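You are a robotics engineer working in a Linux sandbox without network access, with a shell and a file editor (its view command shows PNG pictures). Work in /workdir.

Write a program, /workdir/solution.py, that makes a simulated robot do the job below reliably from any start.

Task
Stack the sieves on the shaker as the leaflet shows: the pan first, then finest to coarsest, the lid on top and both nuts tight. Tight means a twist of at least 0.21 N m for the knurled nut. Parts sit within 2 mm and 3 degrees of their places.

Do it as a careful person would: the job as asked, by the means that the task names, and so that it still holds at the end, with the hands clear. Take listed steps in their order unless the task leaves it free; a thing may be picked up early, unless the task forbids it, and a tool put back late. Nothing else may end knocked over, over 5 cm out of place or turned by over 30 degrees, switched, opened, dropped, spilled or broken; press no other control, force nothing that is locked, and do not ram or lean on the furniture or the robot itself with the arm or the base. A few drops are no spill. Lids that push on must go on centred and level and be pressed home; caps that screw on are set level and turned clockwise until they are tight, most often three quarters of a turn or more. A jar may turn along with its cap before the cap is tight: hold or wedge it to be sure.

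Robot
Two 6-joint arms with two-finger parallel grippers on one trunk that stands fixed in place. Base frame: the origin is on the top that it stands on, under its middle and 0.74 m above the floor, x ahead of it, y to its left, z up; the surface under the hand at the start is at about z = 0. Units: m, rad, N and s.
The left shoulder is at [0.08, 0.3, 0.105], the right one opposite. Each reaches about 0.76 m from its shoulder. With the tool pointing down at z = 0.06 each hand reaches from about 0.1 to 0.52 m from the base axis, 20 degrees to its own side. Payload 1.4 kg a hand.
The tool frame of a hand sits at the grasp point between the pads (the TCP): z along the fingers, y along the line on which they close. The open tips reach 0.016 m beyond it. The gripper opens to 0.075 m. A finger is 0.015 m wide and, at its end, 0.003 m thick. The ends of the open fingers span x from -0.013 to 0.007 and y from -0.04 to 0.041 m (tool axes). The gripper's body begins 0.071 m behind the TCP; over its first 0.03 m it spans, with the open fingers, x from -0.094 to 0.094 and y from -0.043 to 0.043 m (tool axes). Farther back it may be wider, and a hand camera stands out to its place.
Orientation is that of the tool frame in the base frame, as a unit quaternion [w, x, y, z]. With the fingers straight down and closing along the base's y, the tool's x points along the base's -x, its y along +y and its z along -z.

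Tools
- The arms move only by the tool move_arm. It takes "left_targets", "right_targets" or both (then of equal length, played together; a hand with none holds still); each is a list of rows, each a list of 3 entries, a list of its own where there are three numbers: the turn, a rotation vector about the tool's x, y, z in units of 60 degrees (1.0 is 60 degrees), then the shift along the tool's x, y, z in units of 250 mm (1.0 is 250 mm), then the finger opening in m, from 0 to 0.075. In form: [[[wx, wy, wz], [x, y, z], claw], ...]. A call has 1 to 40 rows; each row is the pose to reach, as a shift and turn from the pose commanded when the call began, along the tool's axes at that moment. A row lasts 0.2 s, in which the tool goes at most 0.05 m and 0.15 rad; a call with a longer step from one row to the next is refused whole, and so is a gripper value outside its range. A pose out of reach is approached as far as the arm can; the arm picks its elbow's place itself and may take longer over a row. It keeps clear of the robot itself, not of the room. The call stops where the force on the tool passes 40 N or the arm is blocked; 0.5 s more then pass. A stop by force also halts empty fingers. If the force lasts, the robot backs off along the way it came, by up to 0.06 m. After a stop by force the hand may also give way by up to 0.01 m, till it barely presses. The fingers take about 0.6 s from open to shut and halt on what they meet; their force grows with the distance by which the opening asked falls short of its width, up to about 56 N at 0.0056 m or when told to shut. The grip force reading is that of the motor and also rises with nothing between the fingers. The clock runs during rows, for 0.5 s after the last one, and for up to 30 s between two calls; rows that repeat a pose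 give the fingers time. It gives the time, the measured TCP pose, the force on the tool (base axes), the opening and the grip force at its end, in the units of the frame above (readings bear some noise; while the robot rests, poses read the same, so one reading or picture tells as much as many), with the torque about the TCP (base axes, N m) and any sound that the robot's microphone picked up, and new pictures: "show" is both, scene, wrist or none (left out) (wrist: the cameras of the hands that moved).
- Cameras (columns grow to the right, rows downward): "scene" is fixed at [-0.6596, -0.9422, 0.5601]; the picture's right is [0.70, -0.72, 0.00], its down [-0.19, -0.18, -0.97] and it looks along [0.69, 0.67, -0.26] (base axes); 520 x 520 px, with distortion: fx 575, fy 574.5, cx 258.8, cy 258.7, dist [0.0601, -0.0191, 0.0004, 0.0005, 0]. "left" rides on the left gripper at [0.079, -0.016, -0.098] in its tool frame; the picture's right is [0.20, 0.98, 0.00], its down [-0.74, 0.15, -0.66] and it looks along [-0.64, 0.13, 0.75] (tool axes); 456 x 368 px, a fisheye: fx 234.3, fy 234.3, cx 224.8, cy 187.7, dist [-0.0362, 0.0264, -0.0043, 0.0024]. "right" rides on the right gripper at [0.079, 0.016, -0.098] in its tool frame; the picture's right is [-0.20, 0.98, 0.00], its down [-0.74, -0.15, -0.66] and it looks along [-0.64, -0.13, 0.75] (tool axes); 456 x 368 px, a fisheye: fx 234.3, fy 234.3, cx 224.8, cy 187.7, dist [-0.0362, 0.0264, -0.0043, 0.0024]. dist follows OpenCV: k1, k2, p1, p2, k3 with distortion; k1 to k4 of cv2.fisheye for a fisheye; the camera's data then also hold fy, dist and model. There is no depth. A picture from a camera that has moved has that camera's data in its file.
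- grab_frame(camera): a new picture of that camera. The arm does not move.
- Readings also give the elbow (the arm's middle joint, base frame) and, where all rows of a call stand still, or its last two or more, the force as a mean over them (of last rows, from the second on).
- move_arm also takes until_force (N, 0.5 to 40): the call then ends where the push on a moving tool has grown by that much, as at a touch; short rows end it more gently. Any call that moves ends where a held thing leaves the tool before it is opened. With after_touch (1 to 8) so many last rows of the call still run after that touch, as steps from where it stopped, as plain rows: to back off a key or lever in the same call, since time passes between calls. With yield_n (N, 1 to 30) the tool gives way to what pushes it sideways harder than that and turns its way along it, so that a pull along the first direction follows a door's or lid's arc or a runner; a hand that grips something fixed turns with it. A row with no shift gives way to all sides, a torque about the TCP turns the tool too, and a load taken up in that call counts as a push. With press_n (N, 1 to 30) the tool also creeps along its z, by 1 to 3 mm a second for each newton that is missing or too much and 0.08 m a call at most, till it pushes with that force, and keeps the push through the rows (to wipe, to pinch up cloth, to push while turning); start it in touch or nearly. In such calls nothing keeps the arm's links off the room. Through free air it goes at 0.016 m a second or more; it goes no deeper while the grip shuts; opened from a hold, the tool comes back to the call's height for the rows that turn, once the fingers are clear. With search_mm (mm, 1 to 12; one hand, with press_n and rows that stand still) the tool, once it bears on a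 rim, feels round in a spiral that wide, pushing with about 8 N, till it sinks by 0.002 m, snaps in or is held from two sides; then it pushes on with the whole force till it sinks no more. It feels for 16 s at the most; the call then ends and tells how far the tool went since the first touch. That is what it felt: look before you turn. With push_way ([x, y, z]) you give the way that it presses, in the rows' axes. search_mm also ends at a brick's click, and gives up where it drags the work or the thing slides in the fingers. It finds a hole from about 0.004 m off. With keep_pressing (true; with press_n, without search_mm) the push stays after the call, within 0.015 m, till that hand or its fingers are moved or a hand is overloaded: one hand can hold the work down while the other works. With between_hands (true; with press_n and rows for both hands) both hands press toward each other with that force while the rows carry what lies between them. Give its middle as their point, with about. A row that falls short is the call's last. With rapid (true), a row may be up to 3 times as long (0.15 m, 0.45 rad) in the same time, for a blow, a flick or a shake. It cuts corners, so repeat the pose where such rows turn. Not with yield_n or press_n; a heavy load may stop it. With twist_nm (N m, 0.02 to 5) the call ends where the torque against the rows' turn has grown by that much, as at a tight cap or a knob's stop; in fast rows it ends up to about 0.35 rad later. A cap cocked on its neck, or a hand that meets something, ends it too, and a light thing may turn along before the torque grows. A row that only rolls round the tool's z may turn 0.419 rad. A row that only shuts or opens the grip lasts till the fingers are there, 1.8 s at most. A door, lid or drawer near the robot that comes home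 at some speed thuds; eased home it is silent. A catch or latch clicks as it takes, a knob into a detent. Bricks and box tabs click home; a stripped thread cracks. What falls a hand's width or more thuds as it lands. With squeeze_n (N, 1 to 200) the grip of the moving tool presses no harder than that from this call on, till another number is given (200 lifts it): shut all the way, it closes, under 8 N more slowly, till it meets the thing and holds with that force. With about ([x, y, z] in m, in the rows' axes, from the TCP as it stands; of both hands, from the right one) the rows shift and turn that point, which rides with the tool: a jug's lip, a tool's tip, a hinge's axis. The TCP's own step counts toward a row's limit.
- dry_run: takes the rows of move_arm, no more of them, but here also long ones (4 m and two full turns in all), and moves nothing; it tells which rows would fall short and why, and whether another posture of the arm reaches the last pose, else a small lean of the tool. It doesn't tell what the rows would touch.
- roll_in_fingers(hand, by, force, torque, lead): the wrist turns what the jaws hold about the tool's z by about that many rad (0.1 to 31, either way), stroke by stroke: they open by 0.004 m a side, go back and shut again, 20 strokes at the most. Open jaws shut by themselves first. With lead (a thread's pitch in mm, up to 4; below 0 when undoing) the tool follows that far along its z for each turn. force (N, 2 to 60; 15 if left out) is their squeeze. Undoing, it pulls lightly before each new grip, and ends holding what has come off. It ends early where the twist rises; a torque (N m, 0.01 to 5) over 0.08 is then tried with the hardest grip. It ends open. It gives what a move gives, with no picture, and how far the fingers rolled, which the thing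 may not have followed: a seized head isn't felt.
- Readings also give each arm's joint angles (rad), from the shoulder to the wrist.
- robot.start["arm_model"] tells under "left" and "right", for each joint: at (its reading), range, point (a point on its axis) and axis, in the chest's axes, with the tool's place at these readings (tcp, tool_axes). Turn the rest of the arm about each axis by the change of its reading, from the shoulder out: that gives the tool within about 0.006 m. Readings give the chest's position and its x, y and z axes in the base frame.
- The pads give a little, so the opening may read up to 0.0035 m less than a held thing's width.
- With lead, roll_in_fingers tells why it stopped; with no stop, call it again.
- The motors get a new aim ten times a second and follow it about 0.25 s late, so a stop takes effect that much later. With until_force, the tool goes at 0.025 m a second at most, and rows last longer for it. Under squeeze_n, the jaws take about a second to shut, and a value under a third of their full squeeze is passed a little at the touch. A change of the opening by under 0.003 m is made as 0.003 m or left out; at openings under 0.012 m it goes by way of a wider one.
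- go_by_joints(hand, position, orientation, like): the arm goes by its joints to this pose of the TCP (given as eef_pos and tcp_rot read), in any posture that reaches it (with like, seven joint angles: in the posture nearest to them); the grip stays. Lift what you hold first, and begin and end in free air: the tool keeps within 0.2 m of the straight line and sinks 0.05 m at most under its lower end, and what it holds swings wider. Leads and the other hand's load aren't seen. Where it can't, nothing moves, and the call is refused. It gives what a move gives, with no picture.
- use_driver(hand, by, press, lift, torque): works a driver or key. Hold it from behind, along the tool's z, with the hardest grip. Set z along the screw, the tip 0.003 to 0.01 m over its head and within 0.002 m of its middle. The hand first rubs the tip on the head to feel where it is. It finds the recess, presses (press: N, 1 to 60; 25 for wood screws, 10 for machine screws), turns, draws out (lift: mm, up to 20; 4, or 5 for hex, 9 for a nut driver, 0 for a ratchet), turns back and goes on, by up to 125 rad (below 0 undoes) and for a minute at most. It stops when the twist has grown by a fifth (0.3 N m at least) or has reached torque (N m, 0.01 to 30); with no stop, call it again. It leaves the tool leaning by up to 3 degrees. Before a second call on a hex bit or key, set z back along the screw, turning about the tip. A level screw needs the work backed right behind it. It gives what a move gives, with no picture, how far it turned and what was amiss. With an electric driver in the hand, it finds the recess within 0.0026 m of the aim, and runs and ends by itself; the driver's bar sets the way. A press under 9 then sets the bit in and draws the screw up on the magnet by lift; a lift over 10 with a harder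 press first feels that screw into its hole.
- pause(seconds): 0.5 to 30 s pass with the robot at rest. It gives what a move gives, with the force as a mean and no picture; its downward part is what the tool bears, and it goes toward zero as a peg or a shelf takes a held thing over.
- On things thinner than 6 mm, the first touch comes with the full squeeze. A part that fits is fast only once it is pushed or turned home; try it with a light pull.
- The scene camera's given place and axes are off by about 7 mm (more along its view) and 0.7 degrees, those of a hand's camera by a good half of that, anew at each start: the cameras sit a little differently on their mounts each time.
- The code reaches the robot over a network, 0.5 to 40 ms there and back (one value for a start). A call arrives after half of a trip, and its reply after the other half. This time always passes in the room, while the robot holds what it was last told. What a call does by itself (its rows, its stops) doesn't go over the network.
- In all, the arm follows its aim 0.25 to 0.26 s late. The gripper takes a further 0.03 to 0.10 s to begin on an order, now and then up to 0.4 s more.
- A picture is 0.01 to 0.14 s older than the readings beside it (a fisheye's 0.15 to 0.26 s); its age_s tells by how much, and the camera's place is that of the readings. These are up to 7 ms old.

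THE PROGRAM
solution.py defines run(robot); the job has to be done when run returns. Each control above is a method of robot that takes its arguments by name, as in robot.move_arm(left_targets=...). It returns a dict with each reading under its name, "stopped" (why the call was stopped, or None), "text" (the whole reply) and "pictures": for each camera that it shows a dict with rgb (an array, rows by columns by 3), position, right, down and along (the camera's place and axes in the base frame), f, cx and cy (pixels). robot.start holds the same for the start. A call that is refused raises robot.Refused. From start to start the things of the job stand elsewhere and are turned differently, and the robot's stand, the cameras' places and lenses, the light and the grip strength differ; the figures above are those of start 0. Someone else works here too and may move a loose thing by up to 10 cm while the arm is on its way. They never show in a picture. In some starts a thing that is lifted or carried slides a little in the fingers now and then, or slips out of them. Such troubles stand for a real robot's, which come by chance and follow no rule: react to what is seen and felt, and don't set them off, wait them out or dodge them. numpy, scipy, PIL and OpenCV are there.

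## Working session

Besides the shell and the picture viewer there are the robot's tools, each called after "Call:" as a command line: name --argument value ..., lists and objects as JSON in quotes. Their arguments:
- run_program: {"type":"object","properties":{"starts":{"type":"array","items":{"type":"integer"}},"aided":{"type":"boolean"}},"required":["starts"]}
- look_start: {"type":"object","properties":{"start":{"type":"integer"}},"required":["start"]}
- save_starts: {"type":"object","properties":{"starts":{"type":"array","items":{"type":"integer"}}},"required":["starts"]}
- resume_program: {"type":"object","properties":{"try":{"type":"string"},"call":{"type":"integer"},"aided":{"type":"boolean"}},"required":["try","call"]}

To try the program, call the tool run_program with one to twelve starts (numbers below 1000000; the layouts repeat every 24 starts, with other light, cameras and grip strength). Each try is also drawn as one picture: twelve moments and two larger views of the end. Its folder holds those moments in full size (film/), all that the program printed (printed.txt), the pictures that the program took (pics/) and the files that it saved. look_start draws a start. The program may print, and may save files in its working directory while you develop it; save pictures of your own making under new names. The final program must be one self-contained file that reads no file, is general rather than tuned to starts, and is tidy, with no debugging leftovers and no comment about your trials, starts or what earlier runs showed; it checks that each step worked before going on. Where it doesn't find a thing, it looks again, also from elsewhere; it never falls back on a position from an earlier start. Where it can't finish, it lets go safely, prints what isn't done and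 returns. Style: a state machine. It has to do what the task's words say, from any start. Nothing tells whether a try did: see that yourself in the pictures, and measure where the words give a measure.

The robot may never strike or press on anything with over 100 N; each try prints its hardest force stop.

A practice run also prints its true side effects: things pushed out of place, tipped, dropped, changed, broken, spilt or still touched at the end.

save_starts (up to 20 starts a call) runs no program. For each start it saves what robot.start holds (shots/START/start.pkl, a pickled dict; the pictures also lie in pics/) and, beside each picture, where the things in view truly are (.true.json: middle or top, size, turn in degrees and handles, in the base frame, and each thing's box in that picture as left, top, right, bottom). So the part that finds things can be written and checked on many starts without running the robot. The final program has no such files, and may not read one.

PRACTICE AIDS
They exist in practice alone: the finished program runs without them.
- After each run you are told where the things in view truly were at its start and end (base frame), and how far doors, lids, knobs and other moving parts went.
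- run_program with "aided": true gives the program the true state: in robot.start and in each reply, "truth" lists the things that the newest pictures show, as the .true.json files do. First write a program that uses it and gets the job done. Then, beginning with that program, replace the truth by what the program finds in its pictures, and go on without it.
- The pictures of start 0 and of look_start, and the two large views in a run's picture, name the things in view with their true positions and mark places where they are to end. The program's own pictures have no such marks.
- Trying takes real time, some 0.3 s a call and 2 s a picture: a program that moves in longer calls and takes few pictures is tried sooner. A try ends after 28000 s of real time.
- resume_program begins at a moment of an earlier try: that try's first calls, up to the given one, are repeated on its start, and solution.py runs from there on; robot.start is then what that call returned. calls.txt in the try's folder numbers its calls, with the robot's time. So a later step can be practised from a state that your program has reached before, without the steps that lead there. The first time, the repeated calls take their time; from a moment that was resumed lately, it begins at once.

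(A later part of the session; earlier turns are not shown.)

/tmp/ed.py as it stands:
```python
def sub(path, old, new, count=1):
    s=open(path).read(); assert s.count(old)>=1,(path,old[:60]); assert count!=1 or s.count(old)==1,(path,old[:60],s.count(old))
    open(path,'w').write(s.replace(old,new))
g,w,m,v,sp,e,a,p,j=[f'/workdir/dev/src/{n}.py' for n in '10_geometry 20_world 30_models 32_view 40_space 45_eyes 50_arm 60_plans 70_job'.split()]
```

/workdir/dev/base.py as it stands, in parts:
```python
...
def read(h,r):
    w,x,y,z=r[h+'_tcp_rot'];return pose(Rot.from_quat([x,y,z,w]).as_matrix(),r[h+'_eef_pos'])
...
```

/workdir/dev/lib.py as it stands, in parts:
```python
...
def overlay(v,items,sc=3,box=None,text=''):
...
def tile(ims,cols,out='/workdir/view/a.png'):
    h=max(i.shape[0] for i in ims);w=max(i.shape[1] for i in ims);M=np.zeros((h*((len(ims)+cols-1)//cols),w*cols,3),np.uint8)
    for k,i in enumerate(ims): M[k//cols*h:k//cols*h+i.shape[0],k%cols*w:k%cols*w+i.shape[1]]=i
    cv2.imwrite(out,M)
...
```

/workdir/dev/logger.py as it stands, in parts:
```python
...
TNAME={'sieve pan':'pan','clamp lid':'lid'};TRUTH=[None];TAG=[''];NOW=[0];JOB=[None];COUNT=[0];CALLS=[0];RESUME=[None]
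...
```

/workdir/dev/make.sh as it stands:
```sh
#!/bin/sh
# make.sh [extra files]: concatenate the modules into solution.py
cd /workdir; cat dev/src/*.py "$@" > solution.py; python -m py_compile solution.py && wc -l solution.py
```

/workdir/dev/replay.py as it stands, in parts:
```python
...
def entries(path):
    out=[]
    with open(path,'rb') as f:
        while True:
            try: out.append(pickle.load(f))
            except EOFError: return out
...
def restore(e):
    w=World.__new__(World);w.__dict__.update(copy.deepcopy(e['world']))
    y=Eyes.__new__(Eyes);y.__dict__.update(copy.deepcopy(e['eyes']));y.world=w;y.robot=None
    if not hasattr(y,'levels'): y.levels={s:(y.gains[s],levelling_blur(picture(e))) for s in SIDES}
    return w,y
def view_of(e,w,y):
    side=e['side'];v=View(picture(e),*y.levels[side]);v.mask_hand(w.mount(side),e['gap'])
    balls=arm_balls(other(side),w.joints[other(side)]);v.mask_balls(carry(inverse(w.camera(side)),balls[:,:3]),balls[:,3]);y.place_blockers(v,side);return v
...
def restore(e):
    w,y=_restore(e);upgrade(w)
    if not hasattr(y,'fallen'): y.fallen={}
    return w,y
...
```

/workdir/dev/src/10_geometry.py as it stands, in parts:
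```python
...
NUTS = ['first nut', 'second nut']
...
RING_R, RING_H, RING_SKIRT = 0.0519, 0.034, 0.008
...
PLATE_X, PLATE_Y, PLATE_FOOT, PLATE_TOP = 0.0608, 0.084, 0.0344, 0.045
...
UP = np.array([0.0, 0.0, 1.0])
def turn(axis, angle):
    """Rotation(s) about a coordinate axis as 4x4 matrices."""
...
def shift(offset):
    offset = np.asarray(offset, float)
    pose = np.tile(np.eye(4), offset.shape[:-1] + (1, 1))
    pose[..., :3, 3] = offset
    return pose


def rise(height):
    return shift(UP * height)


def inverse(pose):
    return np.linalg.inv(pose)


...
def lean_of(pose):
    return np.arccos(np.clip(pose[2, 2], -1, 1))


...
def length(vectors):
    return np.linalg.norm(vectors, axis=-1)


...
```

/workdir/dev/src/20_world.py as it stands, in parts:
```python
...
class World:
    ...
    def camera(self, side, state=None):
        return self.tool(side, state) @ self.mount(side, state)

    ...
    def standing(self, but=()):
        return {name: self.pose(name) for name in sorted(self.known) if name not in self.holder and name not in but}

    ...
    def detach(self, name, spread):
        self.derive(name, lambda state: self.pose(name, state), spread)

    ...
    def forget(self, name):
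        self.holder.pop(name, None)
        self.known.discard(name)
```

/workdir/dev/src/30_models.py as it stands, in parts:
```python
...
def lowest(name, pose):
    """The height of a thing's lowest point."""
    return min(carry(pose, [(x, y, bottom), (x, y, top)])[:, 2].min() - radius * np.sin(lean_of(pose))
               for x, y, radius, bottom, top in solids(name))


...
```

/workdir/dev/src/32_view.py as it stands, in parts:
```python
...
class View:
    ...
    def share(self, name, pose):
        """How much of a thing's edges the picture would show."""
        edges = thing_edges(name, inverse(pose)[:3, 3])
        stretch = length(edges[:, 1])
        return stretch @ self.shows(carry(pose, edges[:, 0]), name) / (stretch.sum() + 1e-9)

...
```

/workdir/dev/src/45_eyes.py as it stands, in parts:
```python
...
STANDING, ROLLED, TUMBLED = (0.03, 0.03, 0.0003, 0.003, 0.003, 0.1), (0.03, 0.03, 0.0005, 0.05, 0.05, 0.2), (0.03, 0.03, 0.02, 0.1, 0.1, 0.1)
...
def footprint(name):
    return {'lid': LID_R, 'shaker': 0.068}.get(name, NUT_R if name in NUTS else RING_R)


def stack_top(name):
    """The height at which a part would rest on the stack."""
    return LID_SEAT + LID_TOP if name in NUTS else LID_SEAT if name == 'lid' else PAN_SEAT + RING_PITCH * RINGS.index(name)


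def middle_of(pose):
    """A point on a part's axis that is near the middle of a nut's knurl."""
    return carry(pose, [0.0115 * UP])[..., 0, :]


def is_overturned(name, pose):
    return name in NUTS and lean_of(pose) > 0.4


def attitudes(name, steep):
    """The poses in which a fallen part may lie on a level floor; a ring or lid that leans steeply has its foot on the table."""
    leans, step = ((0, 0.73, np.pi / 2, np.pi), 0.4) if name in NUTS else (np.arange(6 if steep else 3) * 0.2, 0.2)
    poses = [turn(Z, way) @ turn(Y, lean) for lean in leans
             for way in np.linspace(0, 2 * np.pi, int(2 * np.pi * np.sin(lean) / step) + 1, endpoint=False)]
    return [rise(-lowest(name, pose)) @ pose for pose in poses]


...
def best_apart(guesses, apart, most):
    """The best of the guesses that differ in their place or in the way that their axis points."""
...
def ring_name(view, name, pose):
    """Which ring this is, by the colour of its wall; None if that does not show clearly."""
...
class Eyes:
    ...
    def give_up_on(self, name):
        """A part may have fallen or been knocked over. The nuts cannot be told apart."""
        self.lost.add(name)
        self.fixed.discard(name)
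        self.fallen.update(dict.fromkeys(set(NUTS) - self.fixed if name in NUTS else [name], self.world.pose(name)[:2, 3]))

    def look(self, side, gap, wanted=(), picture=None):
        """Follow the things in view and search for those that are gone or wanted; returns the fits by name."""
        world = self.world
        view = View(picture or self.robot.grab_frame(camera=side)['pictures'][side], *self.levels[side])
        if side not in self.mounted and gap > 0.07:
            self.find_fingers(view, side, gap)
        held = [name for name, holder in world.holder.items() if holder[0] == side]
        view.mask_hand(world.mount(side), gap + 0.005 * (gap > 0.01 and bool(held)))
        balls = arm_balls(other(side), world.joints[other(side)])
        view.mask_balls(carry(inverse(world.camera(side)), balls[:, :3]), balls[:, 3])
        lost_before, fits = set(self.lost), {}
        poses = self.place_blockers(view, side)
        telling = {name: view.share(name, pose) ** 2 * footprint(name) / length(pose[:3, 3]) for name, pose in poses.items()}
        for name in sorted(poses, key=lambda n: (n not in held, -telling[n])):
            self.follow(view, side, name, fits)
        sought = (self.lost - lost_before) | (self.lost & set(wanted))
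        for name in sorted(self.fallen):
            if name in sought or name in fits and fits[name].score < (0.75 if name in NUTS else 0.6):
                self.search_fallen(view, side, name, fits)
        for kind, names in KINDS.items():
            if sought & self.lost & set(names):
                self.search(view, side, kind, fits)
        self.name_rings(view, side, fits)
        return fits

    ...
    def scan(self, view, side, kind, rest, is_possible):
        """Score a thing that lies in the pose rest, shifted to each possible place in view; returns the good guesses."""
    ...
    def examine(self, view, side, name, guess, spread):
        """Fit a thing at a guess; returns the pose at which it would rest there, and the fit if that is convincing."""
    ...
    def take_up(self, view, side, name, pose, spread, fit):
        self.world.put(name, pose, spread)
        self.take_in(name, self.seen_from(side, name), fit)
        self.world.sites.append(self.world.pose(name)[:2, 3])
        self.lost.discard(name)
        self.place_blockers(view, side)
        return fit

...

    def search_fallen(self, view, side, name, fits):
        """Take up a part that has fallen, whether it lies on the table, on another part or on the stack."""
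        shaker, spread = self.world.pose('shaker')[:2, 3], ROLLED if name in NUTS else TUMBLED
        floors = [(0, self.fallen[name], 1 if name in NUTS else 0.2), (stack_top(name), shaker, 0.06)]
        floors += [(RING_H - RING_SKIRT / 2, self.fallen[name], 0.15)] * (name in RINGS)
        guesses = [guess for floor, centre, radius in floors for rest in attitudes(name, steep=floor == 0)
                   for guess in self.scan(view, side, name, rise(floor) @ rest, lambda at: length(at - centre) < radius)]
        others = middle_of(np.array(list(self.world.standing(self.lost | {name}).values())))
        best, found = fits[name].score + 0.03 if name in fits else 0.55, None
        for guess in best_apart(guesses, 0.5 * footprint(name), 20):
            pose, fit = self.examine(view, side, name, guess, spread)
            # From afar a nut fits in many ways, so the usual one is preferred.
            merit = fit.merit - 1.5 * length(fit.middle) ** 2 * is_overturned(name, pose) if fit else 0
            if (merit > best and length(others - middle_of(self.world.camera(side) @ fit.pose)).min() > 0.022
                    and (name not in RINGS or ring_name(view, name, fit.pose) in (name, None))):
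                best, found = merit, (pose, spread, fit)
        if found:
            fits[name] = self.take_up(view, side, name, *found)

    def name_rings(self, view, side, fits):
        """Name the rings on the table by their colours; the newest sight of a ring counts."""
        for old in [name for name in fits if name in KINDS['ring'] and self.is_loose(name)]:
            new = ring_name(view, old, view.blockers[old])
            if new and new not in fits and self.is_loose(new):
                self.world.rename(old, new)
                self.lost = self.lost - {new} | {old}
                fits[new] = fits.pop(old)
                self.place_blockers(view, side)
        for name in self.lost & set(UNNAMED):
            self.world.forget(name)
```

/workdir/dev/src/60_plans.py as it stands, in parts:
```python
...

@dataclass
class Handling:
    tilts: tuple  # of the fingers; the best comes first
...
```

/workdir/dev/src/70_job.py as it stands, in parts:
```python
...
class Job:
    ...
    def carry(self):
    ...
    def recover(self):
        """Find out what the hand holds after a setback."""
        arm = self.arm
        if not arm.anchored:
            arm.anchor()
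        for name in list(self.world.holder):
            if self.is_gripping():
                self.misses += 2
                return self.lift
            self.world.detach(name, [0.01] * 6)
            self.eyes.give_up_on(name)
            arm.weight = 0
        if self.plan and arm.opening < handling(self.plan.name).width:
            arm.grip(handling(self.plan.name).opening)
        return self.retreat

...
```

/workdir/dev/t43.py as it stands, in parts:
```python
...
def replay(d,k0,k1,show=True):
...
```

View /workdir/view/a.png

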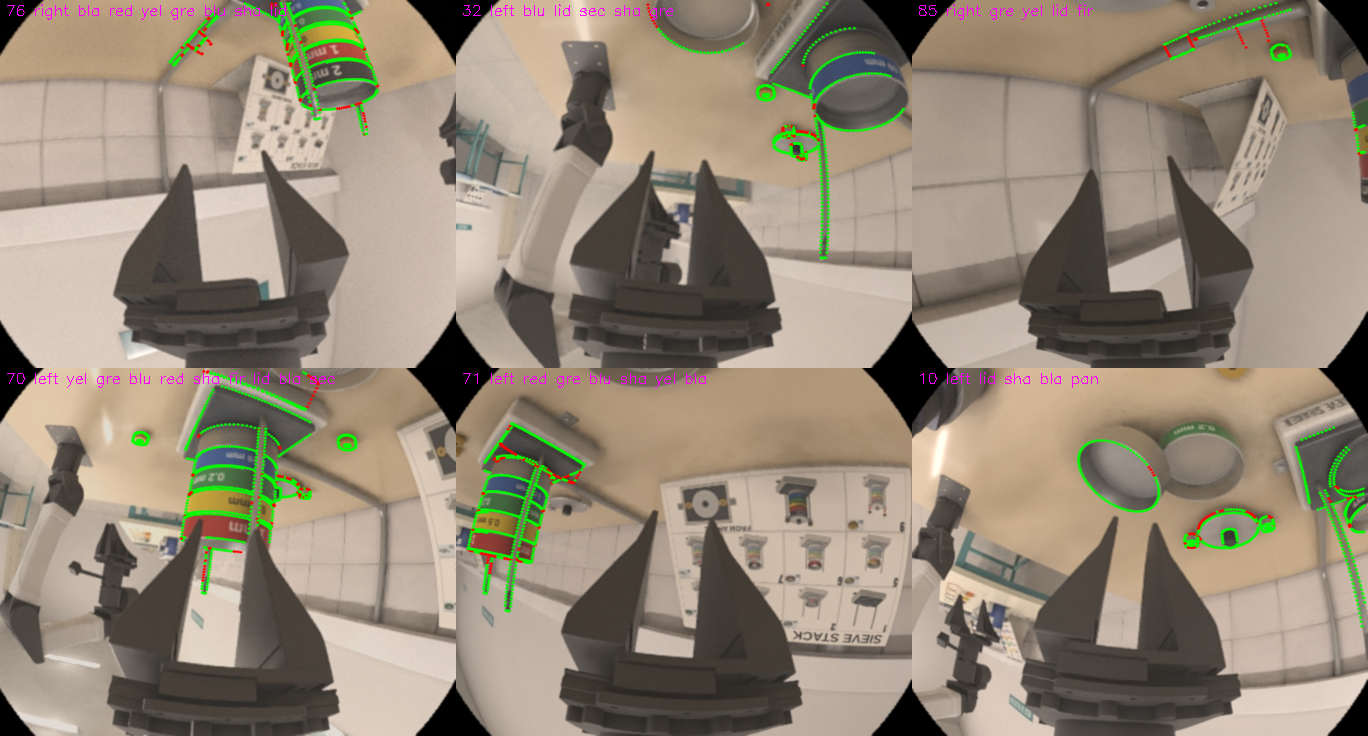

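```bash
cd /workdir; ls runs/026_start25; grep -n "" runs/026_start25/notes.txt | sed -n '/DROP red/,/approach.*black/p' | cut -c1-210; grep -E "SOUND|DROP |STOPPED|LANDED" runs/026_start25/notes.txt | cut -c1-190; echo; grep -E "SOUND|DROP |STOPPED|LANDED" runs/026_start28/notes.txt | cut -c1-190; echo;  grep -E "SOUND|DROP |STOPPED|LANDED" runs/026_start43/notes.txt | cut -c1-190
```

```text
calls.txt
drops.pkl
film
film.png
log.pkl
notes.txt
pics
printed.txt
replies.pkl
snaps.pkl
solution.py
122: 426.4 DROP red sieve from [0.1964 0.3658 0.1091]
123: 429.8 still held
124: 431.1 SOUND heard: thud
125: 433.1 LANDED [([0.196, 0.369, 0.017], 0)]
126: 433.1 EXC Setback('dropped on purpose')
127: 433.1 > recover #176
128: 434.1 > retreat #177
129: 436.0 look57 l bla:0.87/0 red:0.74/0   | true [0.196 0.369 0.017] yaw -106.0 tilt 0
130: 436.0 > choose #179
131: 436.0 > approach #179 red sieve left tilt 0.62 h 1.22->-1.05 ease 0.80 0 None
132: 457.4 look58 l red:0.77/1 bla:0.86/3   | true [0.196 0.369 0.017] yaw -106.0 tilt 0
133: 457.4 > take #181
134: 464.6 look59 l red:0.75/0 bla:0.78/1   | true [0.196 0.369 0.017] yaw -106.0 tilt 0
135: 470.5 > lift #186
136: 472.8 look60 l red:0.76/1 bla:0.84/1   | true [0.194 0.367 0.087] yaw -104.0 tilt 0
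137: 472.8 > carry #188
138: 479.5 look61 l red:0.73/1 blu:0.78/0 gre:0.83/1 sha:0.89/2 sec:0.85/1 yel:0.80/0 lid:0.59/0   | true [0.297 0.111 0.197] yaw 125.0 tilt 1
139: 486.1 > bring_over #192
140: 488.8 > line_up #193
141: 488.8 look62 l red:0.73/1 yel:0.86/1 gre:0.82/0 blu:0.82/0 lid:0.70/1 sec:0.87/0 sha:0.82/2   | off -0.9,-1.9 aside 2.1 up 29.7 lean 0.5 | true [0.367 0.108 0.198] yaw 125.0 tilt 1
142: 495.9 look63 l red:0.73/0 yel:0.85/0 gre:0.83/0 blu:0.85/0 sec:0.84/0 pan:0.63/1 lid:0.71/1 sha:0.84/1   | off -1.2,0.1 aside 1.2 up 13.3 lean 1.0 | true [0.366 0.11  0.181] yaw 125.0 tilt 1
143: 495.9 > lower #197
144: 503.7 look64 l red:0.76/0 gre:0.72/1 blu:0.84/0 pan:0.60/0 sec:0.85/0 sha:0.84/1 lid:0.70/0 yel:0.82/2   | off -0.4,0.1 aside 0.4 up 0.2 lean 0.1 | true [0.367 0.11  0.168] yaw 126.0 tilt 0
145: 503.7 > centre #201
146: 503.7 > let_go #201
147: 509.9 > inspect #204
148: 509.9 look65 l red:0.82/0 gre:0.80/0 blu:0.80/0 lid:0.73/0 sha:0.86/1 yel:0.84/1 sec:0.86/0   | off -0.1,-0.2 aside 0.3 up -0.1 lean 0.3 | true [0.367 0.11  0.168] yaw 126.0 tilt 0
149: 509.9 > choose #205
150: 509.9 > approach #205 black sieve left tilt 0.62 h -0.96->-0.96 ease 0.80 0 None
 141.6 STOPPED stopped in row 17 (right hand): the held thing left the tool; the commanded pose is now the measured one [0.2574 0.1389 0.1451 0.9556 0.8152]
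 426.4 DROP red sieve from [0.1964 0.3658 0.1091]
 431.1 SOUND heard: thud
 433.1 LANDED [([0.196, 0.369, 0.017], 0)]
 530.6 DROP black sieve from [0.3769 0.3241 0.0705]
 538.3 LANDED [([0.376, 0.328, 0.017], 0)]
 700.8 DROP lid from [ 0.4163 -0.1172  0.0623]
 704.7 LANDED [([0.42, -0.11, 0.019], 0)]
 912.4 STOPPED stopped in row 7 (left hand): the held thing left the tool; the commanded pose is now the measured one [ 0.3272 -0.0542  0.093  -0.7866  0.724 ]
 945.3 DROP second nut from [0.313  0.0068 0.2518]
 946.5 SOUND heard: thud, thud
 948.4 LANDED [([0.337, -0.221, 0.008], 180), ([0.362, -0.022, 0.008], 180)]
1045.2 STOPPED stopped in row 5 (left hand): the held thing left the tool; the commanded pose is now the measured one [ 0.2223  0.2042  0.0503  0.7841 -0.6009]
1254.6 DROP second nut from [0.2212 0.2005 0.0705]
1258.2 LANDED [([0.222, 0.203, 0.008], 0)]
1282.5 STOPPED stopped in row 8 (left hand): the held thing left the tool; the commanded pose is now the measured one [ 0.2202  0.206   0.0901 -1.577   0.6762]
1332.4 STOPPED stopped in row 8 (right hand): the held thing left the tool; the commanded pose is now the measured one [0.1812 0.2006 0.0791 1.3082 0.8189]
1440.7 STOPPED stopped in row 15 (left hand): the held thing left the tool; the commanded pose is now the measured one [ 0.2584  0.3592  0.0935  1.5589 -0.6083]
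1482.3 DROP first nut from [0.2974 0.3576 0.1559]
1483.2 SOUND heard: thud
1485.1 LANDED [([0.297, 0.36, 0.008], 0), ([0.223, -0.024, 0.014], 90)]
1542.1 DROP first nut from [0.3173 0.2718 0.1916]
1543.4 SOUND heard: thud
1545.2 LANDED [([0.317, 0.274, 0.008], 0), ([0.223, -0.024, 0.014], 90)]

 322.6 STOPPED stopped in row 6 (left hand): the held thing left the tool; the commanded pose is now the measured one [0.2441 0.5845 0.0947 2.0092 0.6283]
 572.8 STOPPED stopped in row 7 (left hand): the held thing left the tool; the commanded pose is now the measured one [0.304  0.4908 0.0844 1.656  0.6974]
 791.5 DROP first nut from [0.2962 0.3751 0.173 ]
 792.4 SOUND heard: thud
 794.2 LANDED [([0.217, 0.242, 0.008], 0), ([0.288, 0.376, 0.008], 0)]
 826.1 DROP second nut from [0.2992 0.1804 0.2426]
 827.0 SOUND heard: thud, thud
 828.8 LANDED [([0.201, 0.182, 0.008], 180), ([0.288, 0.376, 0.008], 0)]
 871.5 DROP first nut from [0.322  0.3119 0.2397]
 872.4 SOUND heard: thud
 874.3 SOUND heard: thud, thud
 874.3 LANDED [([0.201, 0.182, 0.008], 180), ([0.094, 0.657, -0.725], 86)]
 971.9 STOPPED stopped in row 18 (right hand): the held thing left the tool; the commanded pose is now the measured one [ 0.2273 -0.0461  0.0869 -0.4452 -0.595 ]

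  78.0 DROP pan from [ 0.2744 -0.2663  0.073 ]
  84.9 LANDED [([0.276, -0.266, 0.017], 0)]
 234.9 DROP blue sieve from [0.2984 0.1905 0.07  ]
 241.8 LANDED [([0.297, 0.188, 0.017], 0)]
 419.4 DROP yellow sieve from [0.4911 0.3863 0.0675]
 428.0 LANDED [([0.494, 0.392, 0.017], 0)]
 745.6 DROP first nut from [0.1736 0.0589 0.0679]
 749.2 LANDED [([0.172, 0.059, 0.008], 0), ([0.143, 0.162, 0.008], 0)]
 785.4 DROP first nut from [0.183  0.054  0.0857]
 788.2 LANDED [([0.18, 0.052, 0.008], 0), ([0.143, 0.162, 0.008], 0)]
 886.6 DROP second nut from [0.3042 0.0941 0.235 ]
 887.8 SOUND heard: thud, thud
 889.6 LANDED [([0.368, -0.06, 0.242], 0), ([0.275, 0.094, 0.008], 180)]
1019.1 DROP second nut from [0.303  0.0922 0.2173]
1020.0 SOUND heard: thud
1021.9 LANDED [([0.368, -0.06, 0.242], 0), ([0.279, 0.161, 0.008], 0)]
```

```bash
cd /workdir
cat > /tmp/e5.py <<'EOF'
exec(open('/tmp/ed.py').read())
s=open(e).read();i=s.index('def attitudes(name, steep):');k=s.index('@dataclass\nclass Guess')
s=s[:i]+'''def attitudes(name, most_lean):
    """The poses in which a fallen part may lie with its lowest point at height 0."""
    leans, step = ((0, 0.73, np.pi / 2, np.pi), 0.4) if name in NUTS else (np.arange(5) * 0.22, 0.22)
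    poses = [turn(Z, way) @ turn(Y, lean) for lean in leans if lean <= most_lean
             for way in np.linspace(0, 2 * np.pi, int(2 * np.pi * np.sin(lean) / step) + 1, endpoint=False)]
    return [rise(-lowest(name, pose)) @ pose for pose in poses]


def sure_score(name):
    """The score of a fit above which a fallen part surely lies as it was fitted."""
    return 0.85 if name in NUTS else 0.62 if name == 'pan' else 0.7


'''+s[k:]
i=s.index('    def search_fallen(');k=s.index('    def name_rings(')
s=s[:i]+'''    def landings(self, name):
        """Where a fallen part may lie: the height of what bears it, the centre and radius of the area, and its most lean."""
        shaker, fall = self.world.pose('shaker')[:2, 3], self.fallen[name]
        if name in NUTS:
            return [(0, fall, 1, np.pi), (PLATE_TOP, shaker, 0.11, np.pi), (stack_top(name), shaker, 0.08, np.pi)]
        return [(0, fall, 0.17, 0), (0, fall, 0.15, 1), (RING_H - RING_SKIRT / 2, fall, 0.12, 0.5), (stack_top(name), shaker, 0.06, 0.5)]

    def merit_of_landing(self, view, side, name, fit):
        """The merit of a fit of a fallen part. With so many ways in which it may lie, only a good view of it counts."""
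        pose, eye = self.world.camera(side) @ fit.pose, inverse(fit.pose)[:3, 3]
        others = np.array(list(self.world.standing(self.lost | {name}).values()))
        if length(middle_of(others) - middle_of(pose)).min() < 0.022:
            return 0
        if name in NUTS:
            return fit.merit - 1.5 * length(eye) ** 2 * is_overturned(name, pose)
        if view.share(name, fit.pose) < 0.7 or eye[2] < 0.3 * length(eye):
            return 0
        return fit.merit if name == 'lid' or ring_name(view, name, fit.pose) in (name, None) else 0

    def search_fallen(self, view, side, name, fits):
        """Take up a part that has fallen, whether it lies on the table, on another part or on the shaker."""
        spread = ROLLED if name in NUTS else TUMBLED
        best, found = fits[name].score + 0.03 if name in fits else 0.55, None
        for floor, centre, radius, most_lean in self.landings(name):
            guesses = [guess for rest in attitudes(name, most_lean)
                       for guess in self.scan(view, side, name, rise(floor) @ rest, lambda at: length(at - centre) < radius)]
            for guess in best_apart(guesses, 0.5 * footprint(name), 12):
                pose, fit = self.examine(view, side, name, guess, spread)
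                merit = self.merit_of_landing(view, side, name, fit) if fit else 0
                if merit > best:
                    best, found = merit, (pose, spread, fit)
            if best > sure_score(name) + 0.05:
                break
        if found:
            fits[name] = self.take_up(view, side, name, *found)

'''+s[k:]
open(e,'w').write(s)
sub(e,"fits[name].score < (0.75 if name in NUTS else 0.6):","fits[name].score < sure_score(name):")
sub(e,'''        self.lost.add(name)
        self.fixed.discard(name)
        self.fallen.update(dict.fromkeys(set(NUTS) - self.fixed if name in NUTS else [name], self.world.pose(name)[:2, 3]))
''','''        self.lost.add(name)
        self.fallen[name] = self.world.pose(name)[:2, 3]
        self.world.forget(name)
        for twin in set(NUTS) - self.fixed if name in NUTS else ():
            self.fallen.setdefault(twin, self.fallen[name])
''')
sub(j,'''            self.world.detach(name, [0.01] * 6)
''','')
EOF
python /tmp/e5.py; ./dev/make.sh
cat > dev/t56.py <<'EOF'
# search_fallen for rings / lid on the logged looks after drops, against the truth
exec(open('/workdir/dev/replay.py').read())
part=int(sys.argv[1]);ims=[]
for d in sorted(glob.glob('/workdir/runs/026_*'))[part::2]:
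    E=entries(d+'/log.pkl');count={};T={}
    for k,e in enumerate(E):
        for t in e['truth'] or []: T[TNAME.get(t['name'],t['name'])]=t
        for n in e['eyes']['fallen']:
            if n in NUTS or n in e['world']['holder']: continue
            key=(n,tuple(e['eyes']['fallen'][n].round(3)));count[key]=count.get(key,0)+1
            if count[key]>(14 if d.endswith('39') else 3) or d.endswith('46') and k>40: continue
            w,y=restore(e);y.lost.add(n);w.forget(n);v=view_of(e,w,y);f={};t0=time.time();y.search_fallen(v,e['side'],n,f)
            t=T.get(n);P=shift(np.array(t['centre'])-[0,0,.017]);sh=v.share(n,inverse(w.camera(e['side']))@P)
            s=f"{d[-2:]} {k} {e['tag']} {n} true tilt {t.get('tilt')} share {sh:.2f} {time.time()-t0:.0f}s"
            if f:
                Q=w.pose(n);err=length(carry(Q,[.017*UP])[0]-t['centre']);s+=f' -> score {f[n].score:.2f} lean {np.degrees(lean_of(Q)):.0f} err {1000*err:.0f}'+(' GHOST' if err>.03 else '')
                if err>.03: ims.append(overlay(v,[(n,f[n].pose,None)],1,text=f'{d[-2:]} {k}'))
            print(s,flush=True)
if ims: tile(ims[:6],3,f'/workdir/view/{"ab"[part]}.png')
EOF
export OMP_NUM_THREADS=1 OPENBLAS_NUM_THREADS=1; (timeout 560 python dev/t56.py 0 > /tmp/a.txt 2>&1 &  timeout 560 python dev/t56.py 1 > /tmp/b.txt 2>&1; wait); cat /tmp/a.txt /tmp/b.txt
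```

```text
2162 solution.py
24 41 retreat yellow sieve true tilt 0 share 0.32 11s
24 42 find yellow sieve true tilt 0 share 1.00 1s -> score 0.83 lean 1 err 10
24 43 approach yellow sieve true tilt 0 share 0.07 5s
24 76 retreat lid true tilt 0 share 0.00 10s
24 77 approach lid true tilt 0 share 0.10 13s
24 78 retreat lid true tilt 0 share 0.00 0s
28 47 retreat red sieve true tilt 0 share 1.00 0s -> score 0.75 lean 0 err 5
28 48 approach red sieve true tilt 0 share 1.00 0s -> score 0.76 lean 0 err 6
28 49 take red sieve true tilt 0 share 0.96 15s -> score 0.70 lean 1 err 6
39 9 retreat pan true tilt 23 share 0.39 16s
39 10 find pan true tilt 23 share 1.00 1s -> score 0.83 lean 23 err 2
39 11 approach pan true tilt 23 share 0.92 2s -> score 0.72 lean 1 err 205 GHOST
39 12 take pan true tilt 23 share 1.00 11s
39 40 retreat yellow sieve true tilt 0 share 0.50 7s
39 41 approach yellow sieve true tilt 0 share 0.88 0s -> score 0.80 lean 1 err 5
39 42 take yellow sieve true tilt 0 share 0.97 0s -> score 0.80 lean 0 err 3
39 68 retreat black sieve true tilt 0 share 0.48 9s
39 69 find black sieve true tilt 0 share 0.00 11s
39 70 find black sieve true tilt 0 share 0.00 11s
39 71 find black sieve true tilt 0 share 0.00 3s
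39 72 find black sieve true tilt 0 share 0.24 10s
39 73 find black sieve true tilt 0 share 0.28 8s
39 74 find black sieve true tilt 0 share 0.00 3s
39 75 find black sieve true tilt 0 share 0.00 8s
39 76 find black sieve true tilt 0 share 0.00 3s
39 77 find black sieve true tilt 0 share 0.24 8s
39 78 find black sieve true tilt 0 share 0.29 5s
39 79 find black sieve true tilt 0 share 0.00 2s
39 80 find black sieve true tilt 0 share 0.00 6s
39 81 find black sieve true tilt 0 share 0.00 4s
39 94 retreat lid true tilt 0 share 0.15 10s
39 95 find lid true tilt 0 share 1.00 24s -> score 0.71 lean 0 err 4
39 96 approach lid true tilt 0 share 0.66 18s -> score 0.75 lean 1 err 5
39 97 take lid true tilt 0 share 0.96 2s -> score 0.80 lean 0 err 3
42 27 retreat green sieve true tilt 0 share 0.85 0s -> score 0.84 lean 1 err 7
42 28 approach green sieve true tilt 0 share 1.00 0s -> score 0.85 lean 0 err 9
42 29 take green sieve true tilt 0 share 0.96 0s -> score 0.83 lean 0 err 8
42 30 retreat green sieve true tilt 0 share 0.55 12s
42 31 approach green sieve true tilt 0 share 1.00 1s -> score 0.80 lean 1 err 8
42 32 take green sieve true tilt 0 share 0.96 1s -> score 0.79 lean 1 err 7
42 43 retreat yellow sieve true tilt 0 share 0.89 0s -> score 0.81 lean 1 err 8
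42 44 approach yellow sieve true tilt 0 share 1.00 1s -> score 0.83 lean 0 err 12
42 45 take yellow sieve true tilt 0 share 0.95 1s -> score 0.79 lean 0 err 10
42 64 retreat black sieve true tilt 0 share 0.94 1s -> score 0.83 lean 1 err 7
42 65 approach black sieve true tilt 0 share 1.00 1s -> score 0.85 lean 0 err 7
42 66 take black sieve true tilt 0 share 0.95 1s -> score 0.79 lean 0 err 9
42 68 retreat black sieve true tilt 0 share 0.93 1s -> score 0.82 lean 1 err 7
42 69 approach black sieve true tilt 0 share 1.00 1s -> score 0.84 lean 0 err 7
42 70 take black sieve true tilt 0 share 0.95 2s -> score 0.80 lean 0 err 8
42 81 retreat lid true tilt 0 share 0.25 14s
42 82 find lid true tilt 0 share 1.00 19s -> score 0.68 lean 1 err 9
42 83 approach lid true tilt 0 share 0.76 3s -> score 0.81 lean 0 err 11
42 85 retreat lid true tilt 0 share 0.25 20s
42 86 retreat lid true tilt 0 share 0.23 22s
42 87 approach lid true tilt 0 share 0.00 6s
44 60 retreat black sieve true tilt 0 share 0.90 1s -> score 0.84 lean 0 err 3
44 61 approach black sieve true tilt 0 share 1.00 1s -> score 0.86 lean 0 err 1
44 62 take black sieve true tilt 0 share 0.96 1s -> score 0.85 lean 0 err 2
46 34 retreat green sieve true tilt 180 share 0.28 12s
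46 35 find green sieve true tilt 180 share 0.87 16s -> score 0.68 lean 2 err 6
46 36 approach green sieve true tilt 180 share 0.00 1s
25 22 retreat blue sieve true tilt 0 share 0.26 10s
25 23 find blue sieve true tilt 0 share 1.00 0s -> score 0.78 lean 1 err 7
25 24 approach blue sieve true tilt 0 share 0.00 0s
25 57 retreat red sieve true tilt 0 share 0.66 10s
25 58 approach red sieve true tilt 0 share 1.00 1s -> score 0.77 lean 0 err 4
25 59 take red sieve true tilt 0 share 0.95 0s -> score 0.75 lean 0 err 4
25 69 retreat black sieve true tilt 0 share 0.91 1s -> score 0.80 lean 1 err 5
25 70 approach black sieve true tilt 0 share 1.00 1s -> score 0.84 lean 0 err 3
25 71 take black sieve true tilt 0 share 0.96 1s -> score 0.82 lean 0 err 5
25 90 retreat lid true tilt 0 share 0.45 12s
25 91 find lid true tilt 0 share 0.29 16s
25 92 find lid true tilt 0 share 0.00 0s
36 72 retreat lid true tilt 0 share 0.05 10s
36 73 find lid true tilt 0 share 0.20 12s
36 74 find lid true tilt 0 share 0.00 0s
40 28 retreat green sieve true tilt 0 share 0.75 9s -> score 0.67 lean 1 err 6
40 29 approach green sieve true tilt 0 share 1.00 10s -> score 0.72 lean 1 err 7
40 30 take green sieve true tilt 0 share 0.96 12s -> score 0.70 lean 1 err 6
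40 32 retreat green sieve true tilt 0 share 0.43 11s -> score 0.66 lean 24 err 16
40 33 approach green sieve true tilt 0 share 0.00 1s
40 34 retreat green sieve true tilt 0 share 0.00 2s
43 14 retreat pan true tilt 0 share 0.77 1s -> score 0.72 lean 1 err 3
43 15 find pan true tilt 0 share 0.83 19s
43 16 approach pan true tilt 0 share 1.00 22s
43 30 retreat blue sieve true tilt 0 share 0.82 0s -> score 0.79 lean 1 err 2
43 31 approach blue sieve true tilt 0 share 1.00 1s -> score 0.81 lean 0 err 2
43 32 take blue sieve true tilt 0 share 0.95 1s -> score 0.76 lean 0 err 3
43 54 retreat yellow sieve true tilt 0 share 0.80 1s -> score 0.82 lean 1 err 3
43 55 approach yellow sieve true tilt 0 share 1.00 1s -> score 0.80 lean 0 err 3
43 56 take yellow sieve true tilt 0 share 0.95 1s -> score 0.81 lean 0 err 4
45 10 retreat pan true tilt 0 share 0.42 14s
45 11 find pan true tilt 0 share 1.00 1s -> score 0.80 lean 1 err 9
45 12 approach pan true tilt 0 share 1.00 19s
45 26 retreat blue sieve true tilt 0 share 0.46 14s
45 27 approach blue sieve true tilt 0 share 0.00 1s
45 28 approach blue sieve true tilt 0 share 0.79 0s -> score 0.82 lean 1 err 8
45 70 retreat black sieve true tilt 0 share 0.28 13s
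45 71 approach black sieve true tilt 0 share 0.00 1s
45 72 retreat black sieve true tilt 0 share 0.00 1s
47 34 retreat green sieve true tilt 0 share 0.42 12s
47 35 approach green sieve true tilt 0 share 0.90 16s -> score 0.69 lean 1 err 7
47 36 take green sieve true tilt 0 share 0.97 15s -> score 0.71 lean 1 err 8
47 56 retreat red sieve true tilt 0 share 0.52 13s
47 57 find red sieve true tilt 0 share 0.57 12s
47 58 approach red sieve true tilt 0 share 1.00 1s -> score 0.76 lean 1 err 9
47 71 retreat black sieve true tilt 0 share 0.22 12s
47 72 approach black sieve true tilt 0 share 0.77 0s -> score 0.89 lean 0 err 10
47 73 retreat black sieve true tilt 0 share 0.00 1s
```

```bash
cd /workdir; cat dev/make.sh; wc -l dev/src/*
```

```text
#!/bin/sh
# make.sh [extra files]: concatenate the modules into solution.py
cd /workdir; cat dev/src/*.py "$@" > solution.py; python -m py_compile solution.py && wc -l solution.py
   190 dev/src/10_geometry.py
   138 dev/src/20_world.py
   173 dev/src/30_models.py
   202 dev/src/32_view.py
   162 dev/src/40_space.py
   332 dev/src/45_eyes.py
   181 dev/src/50_arm.py
   222 dev/src/60_plans.py
   562 dev/src/70_job.py
  2162 total
```

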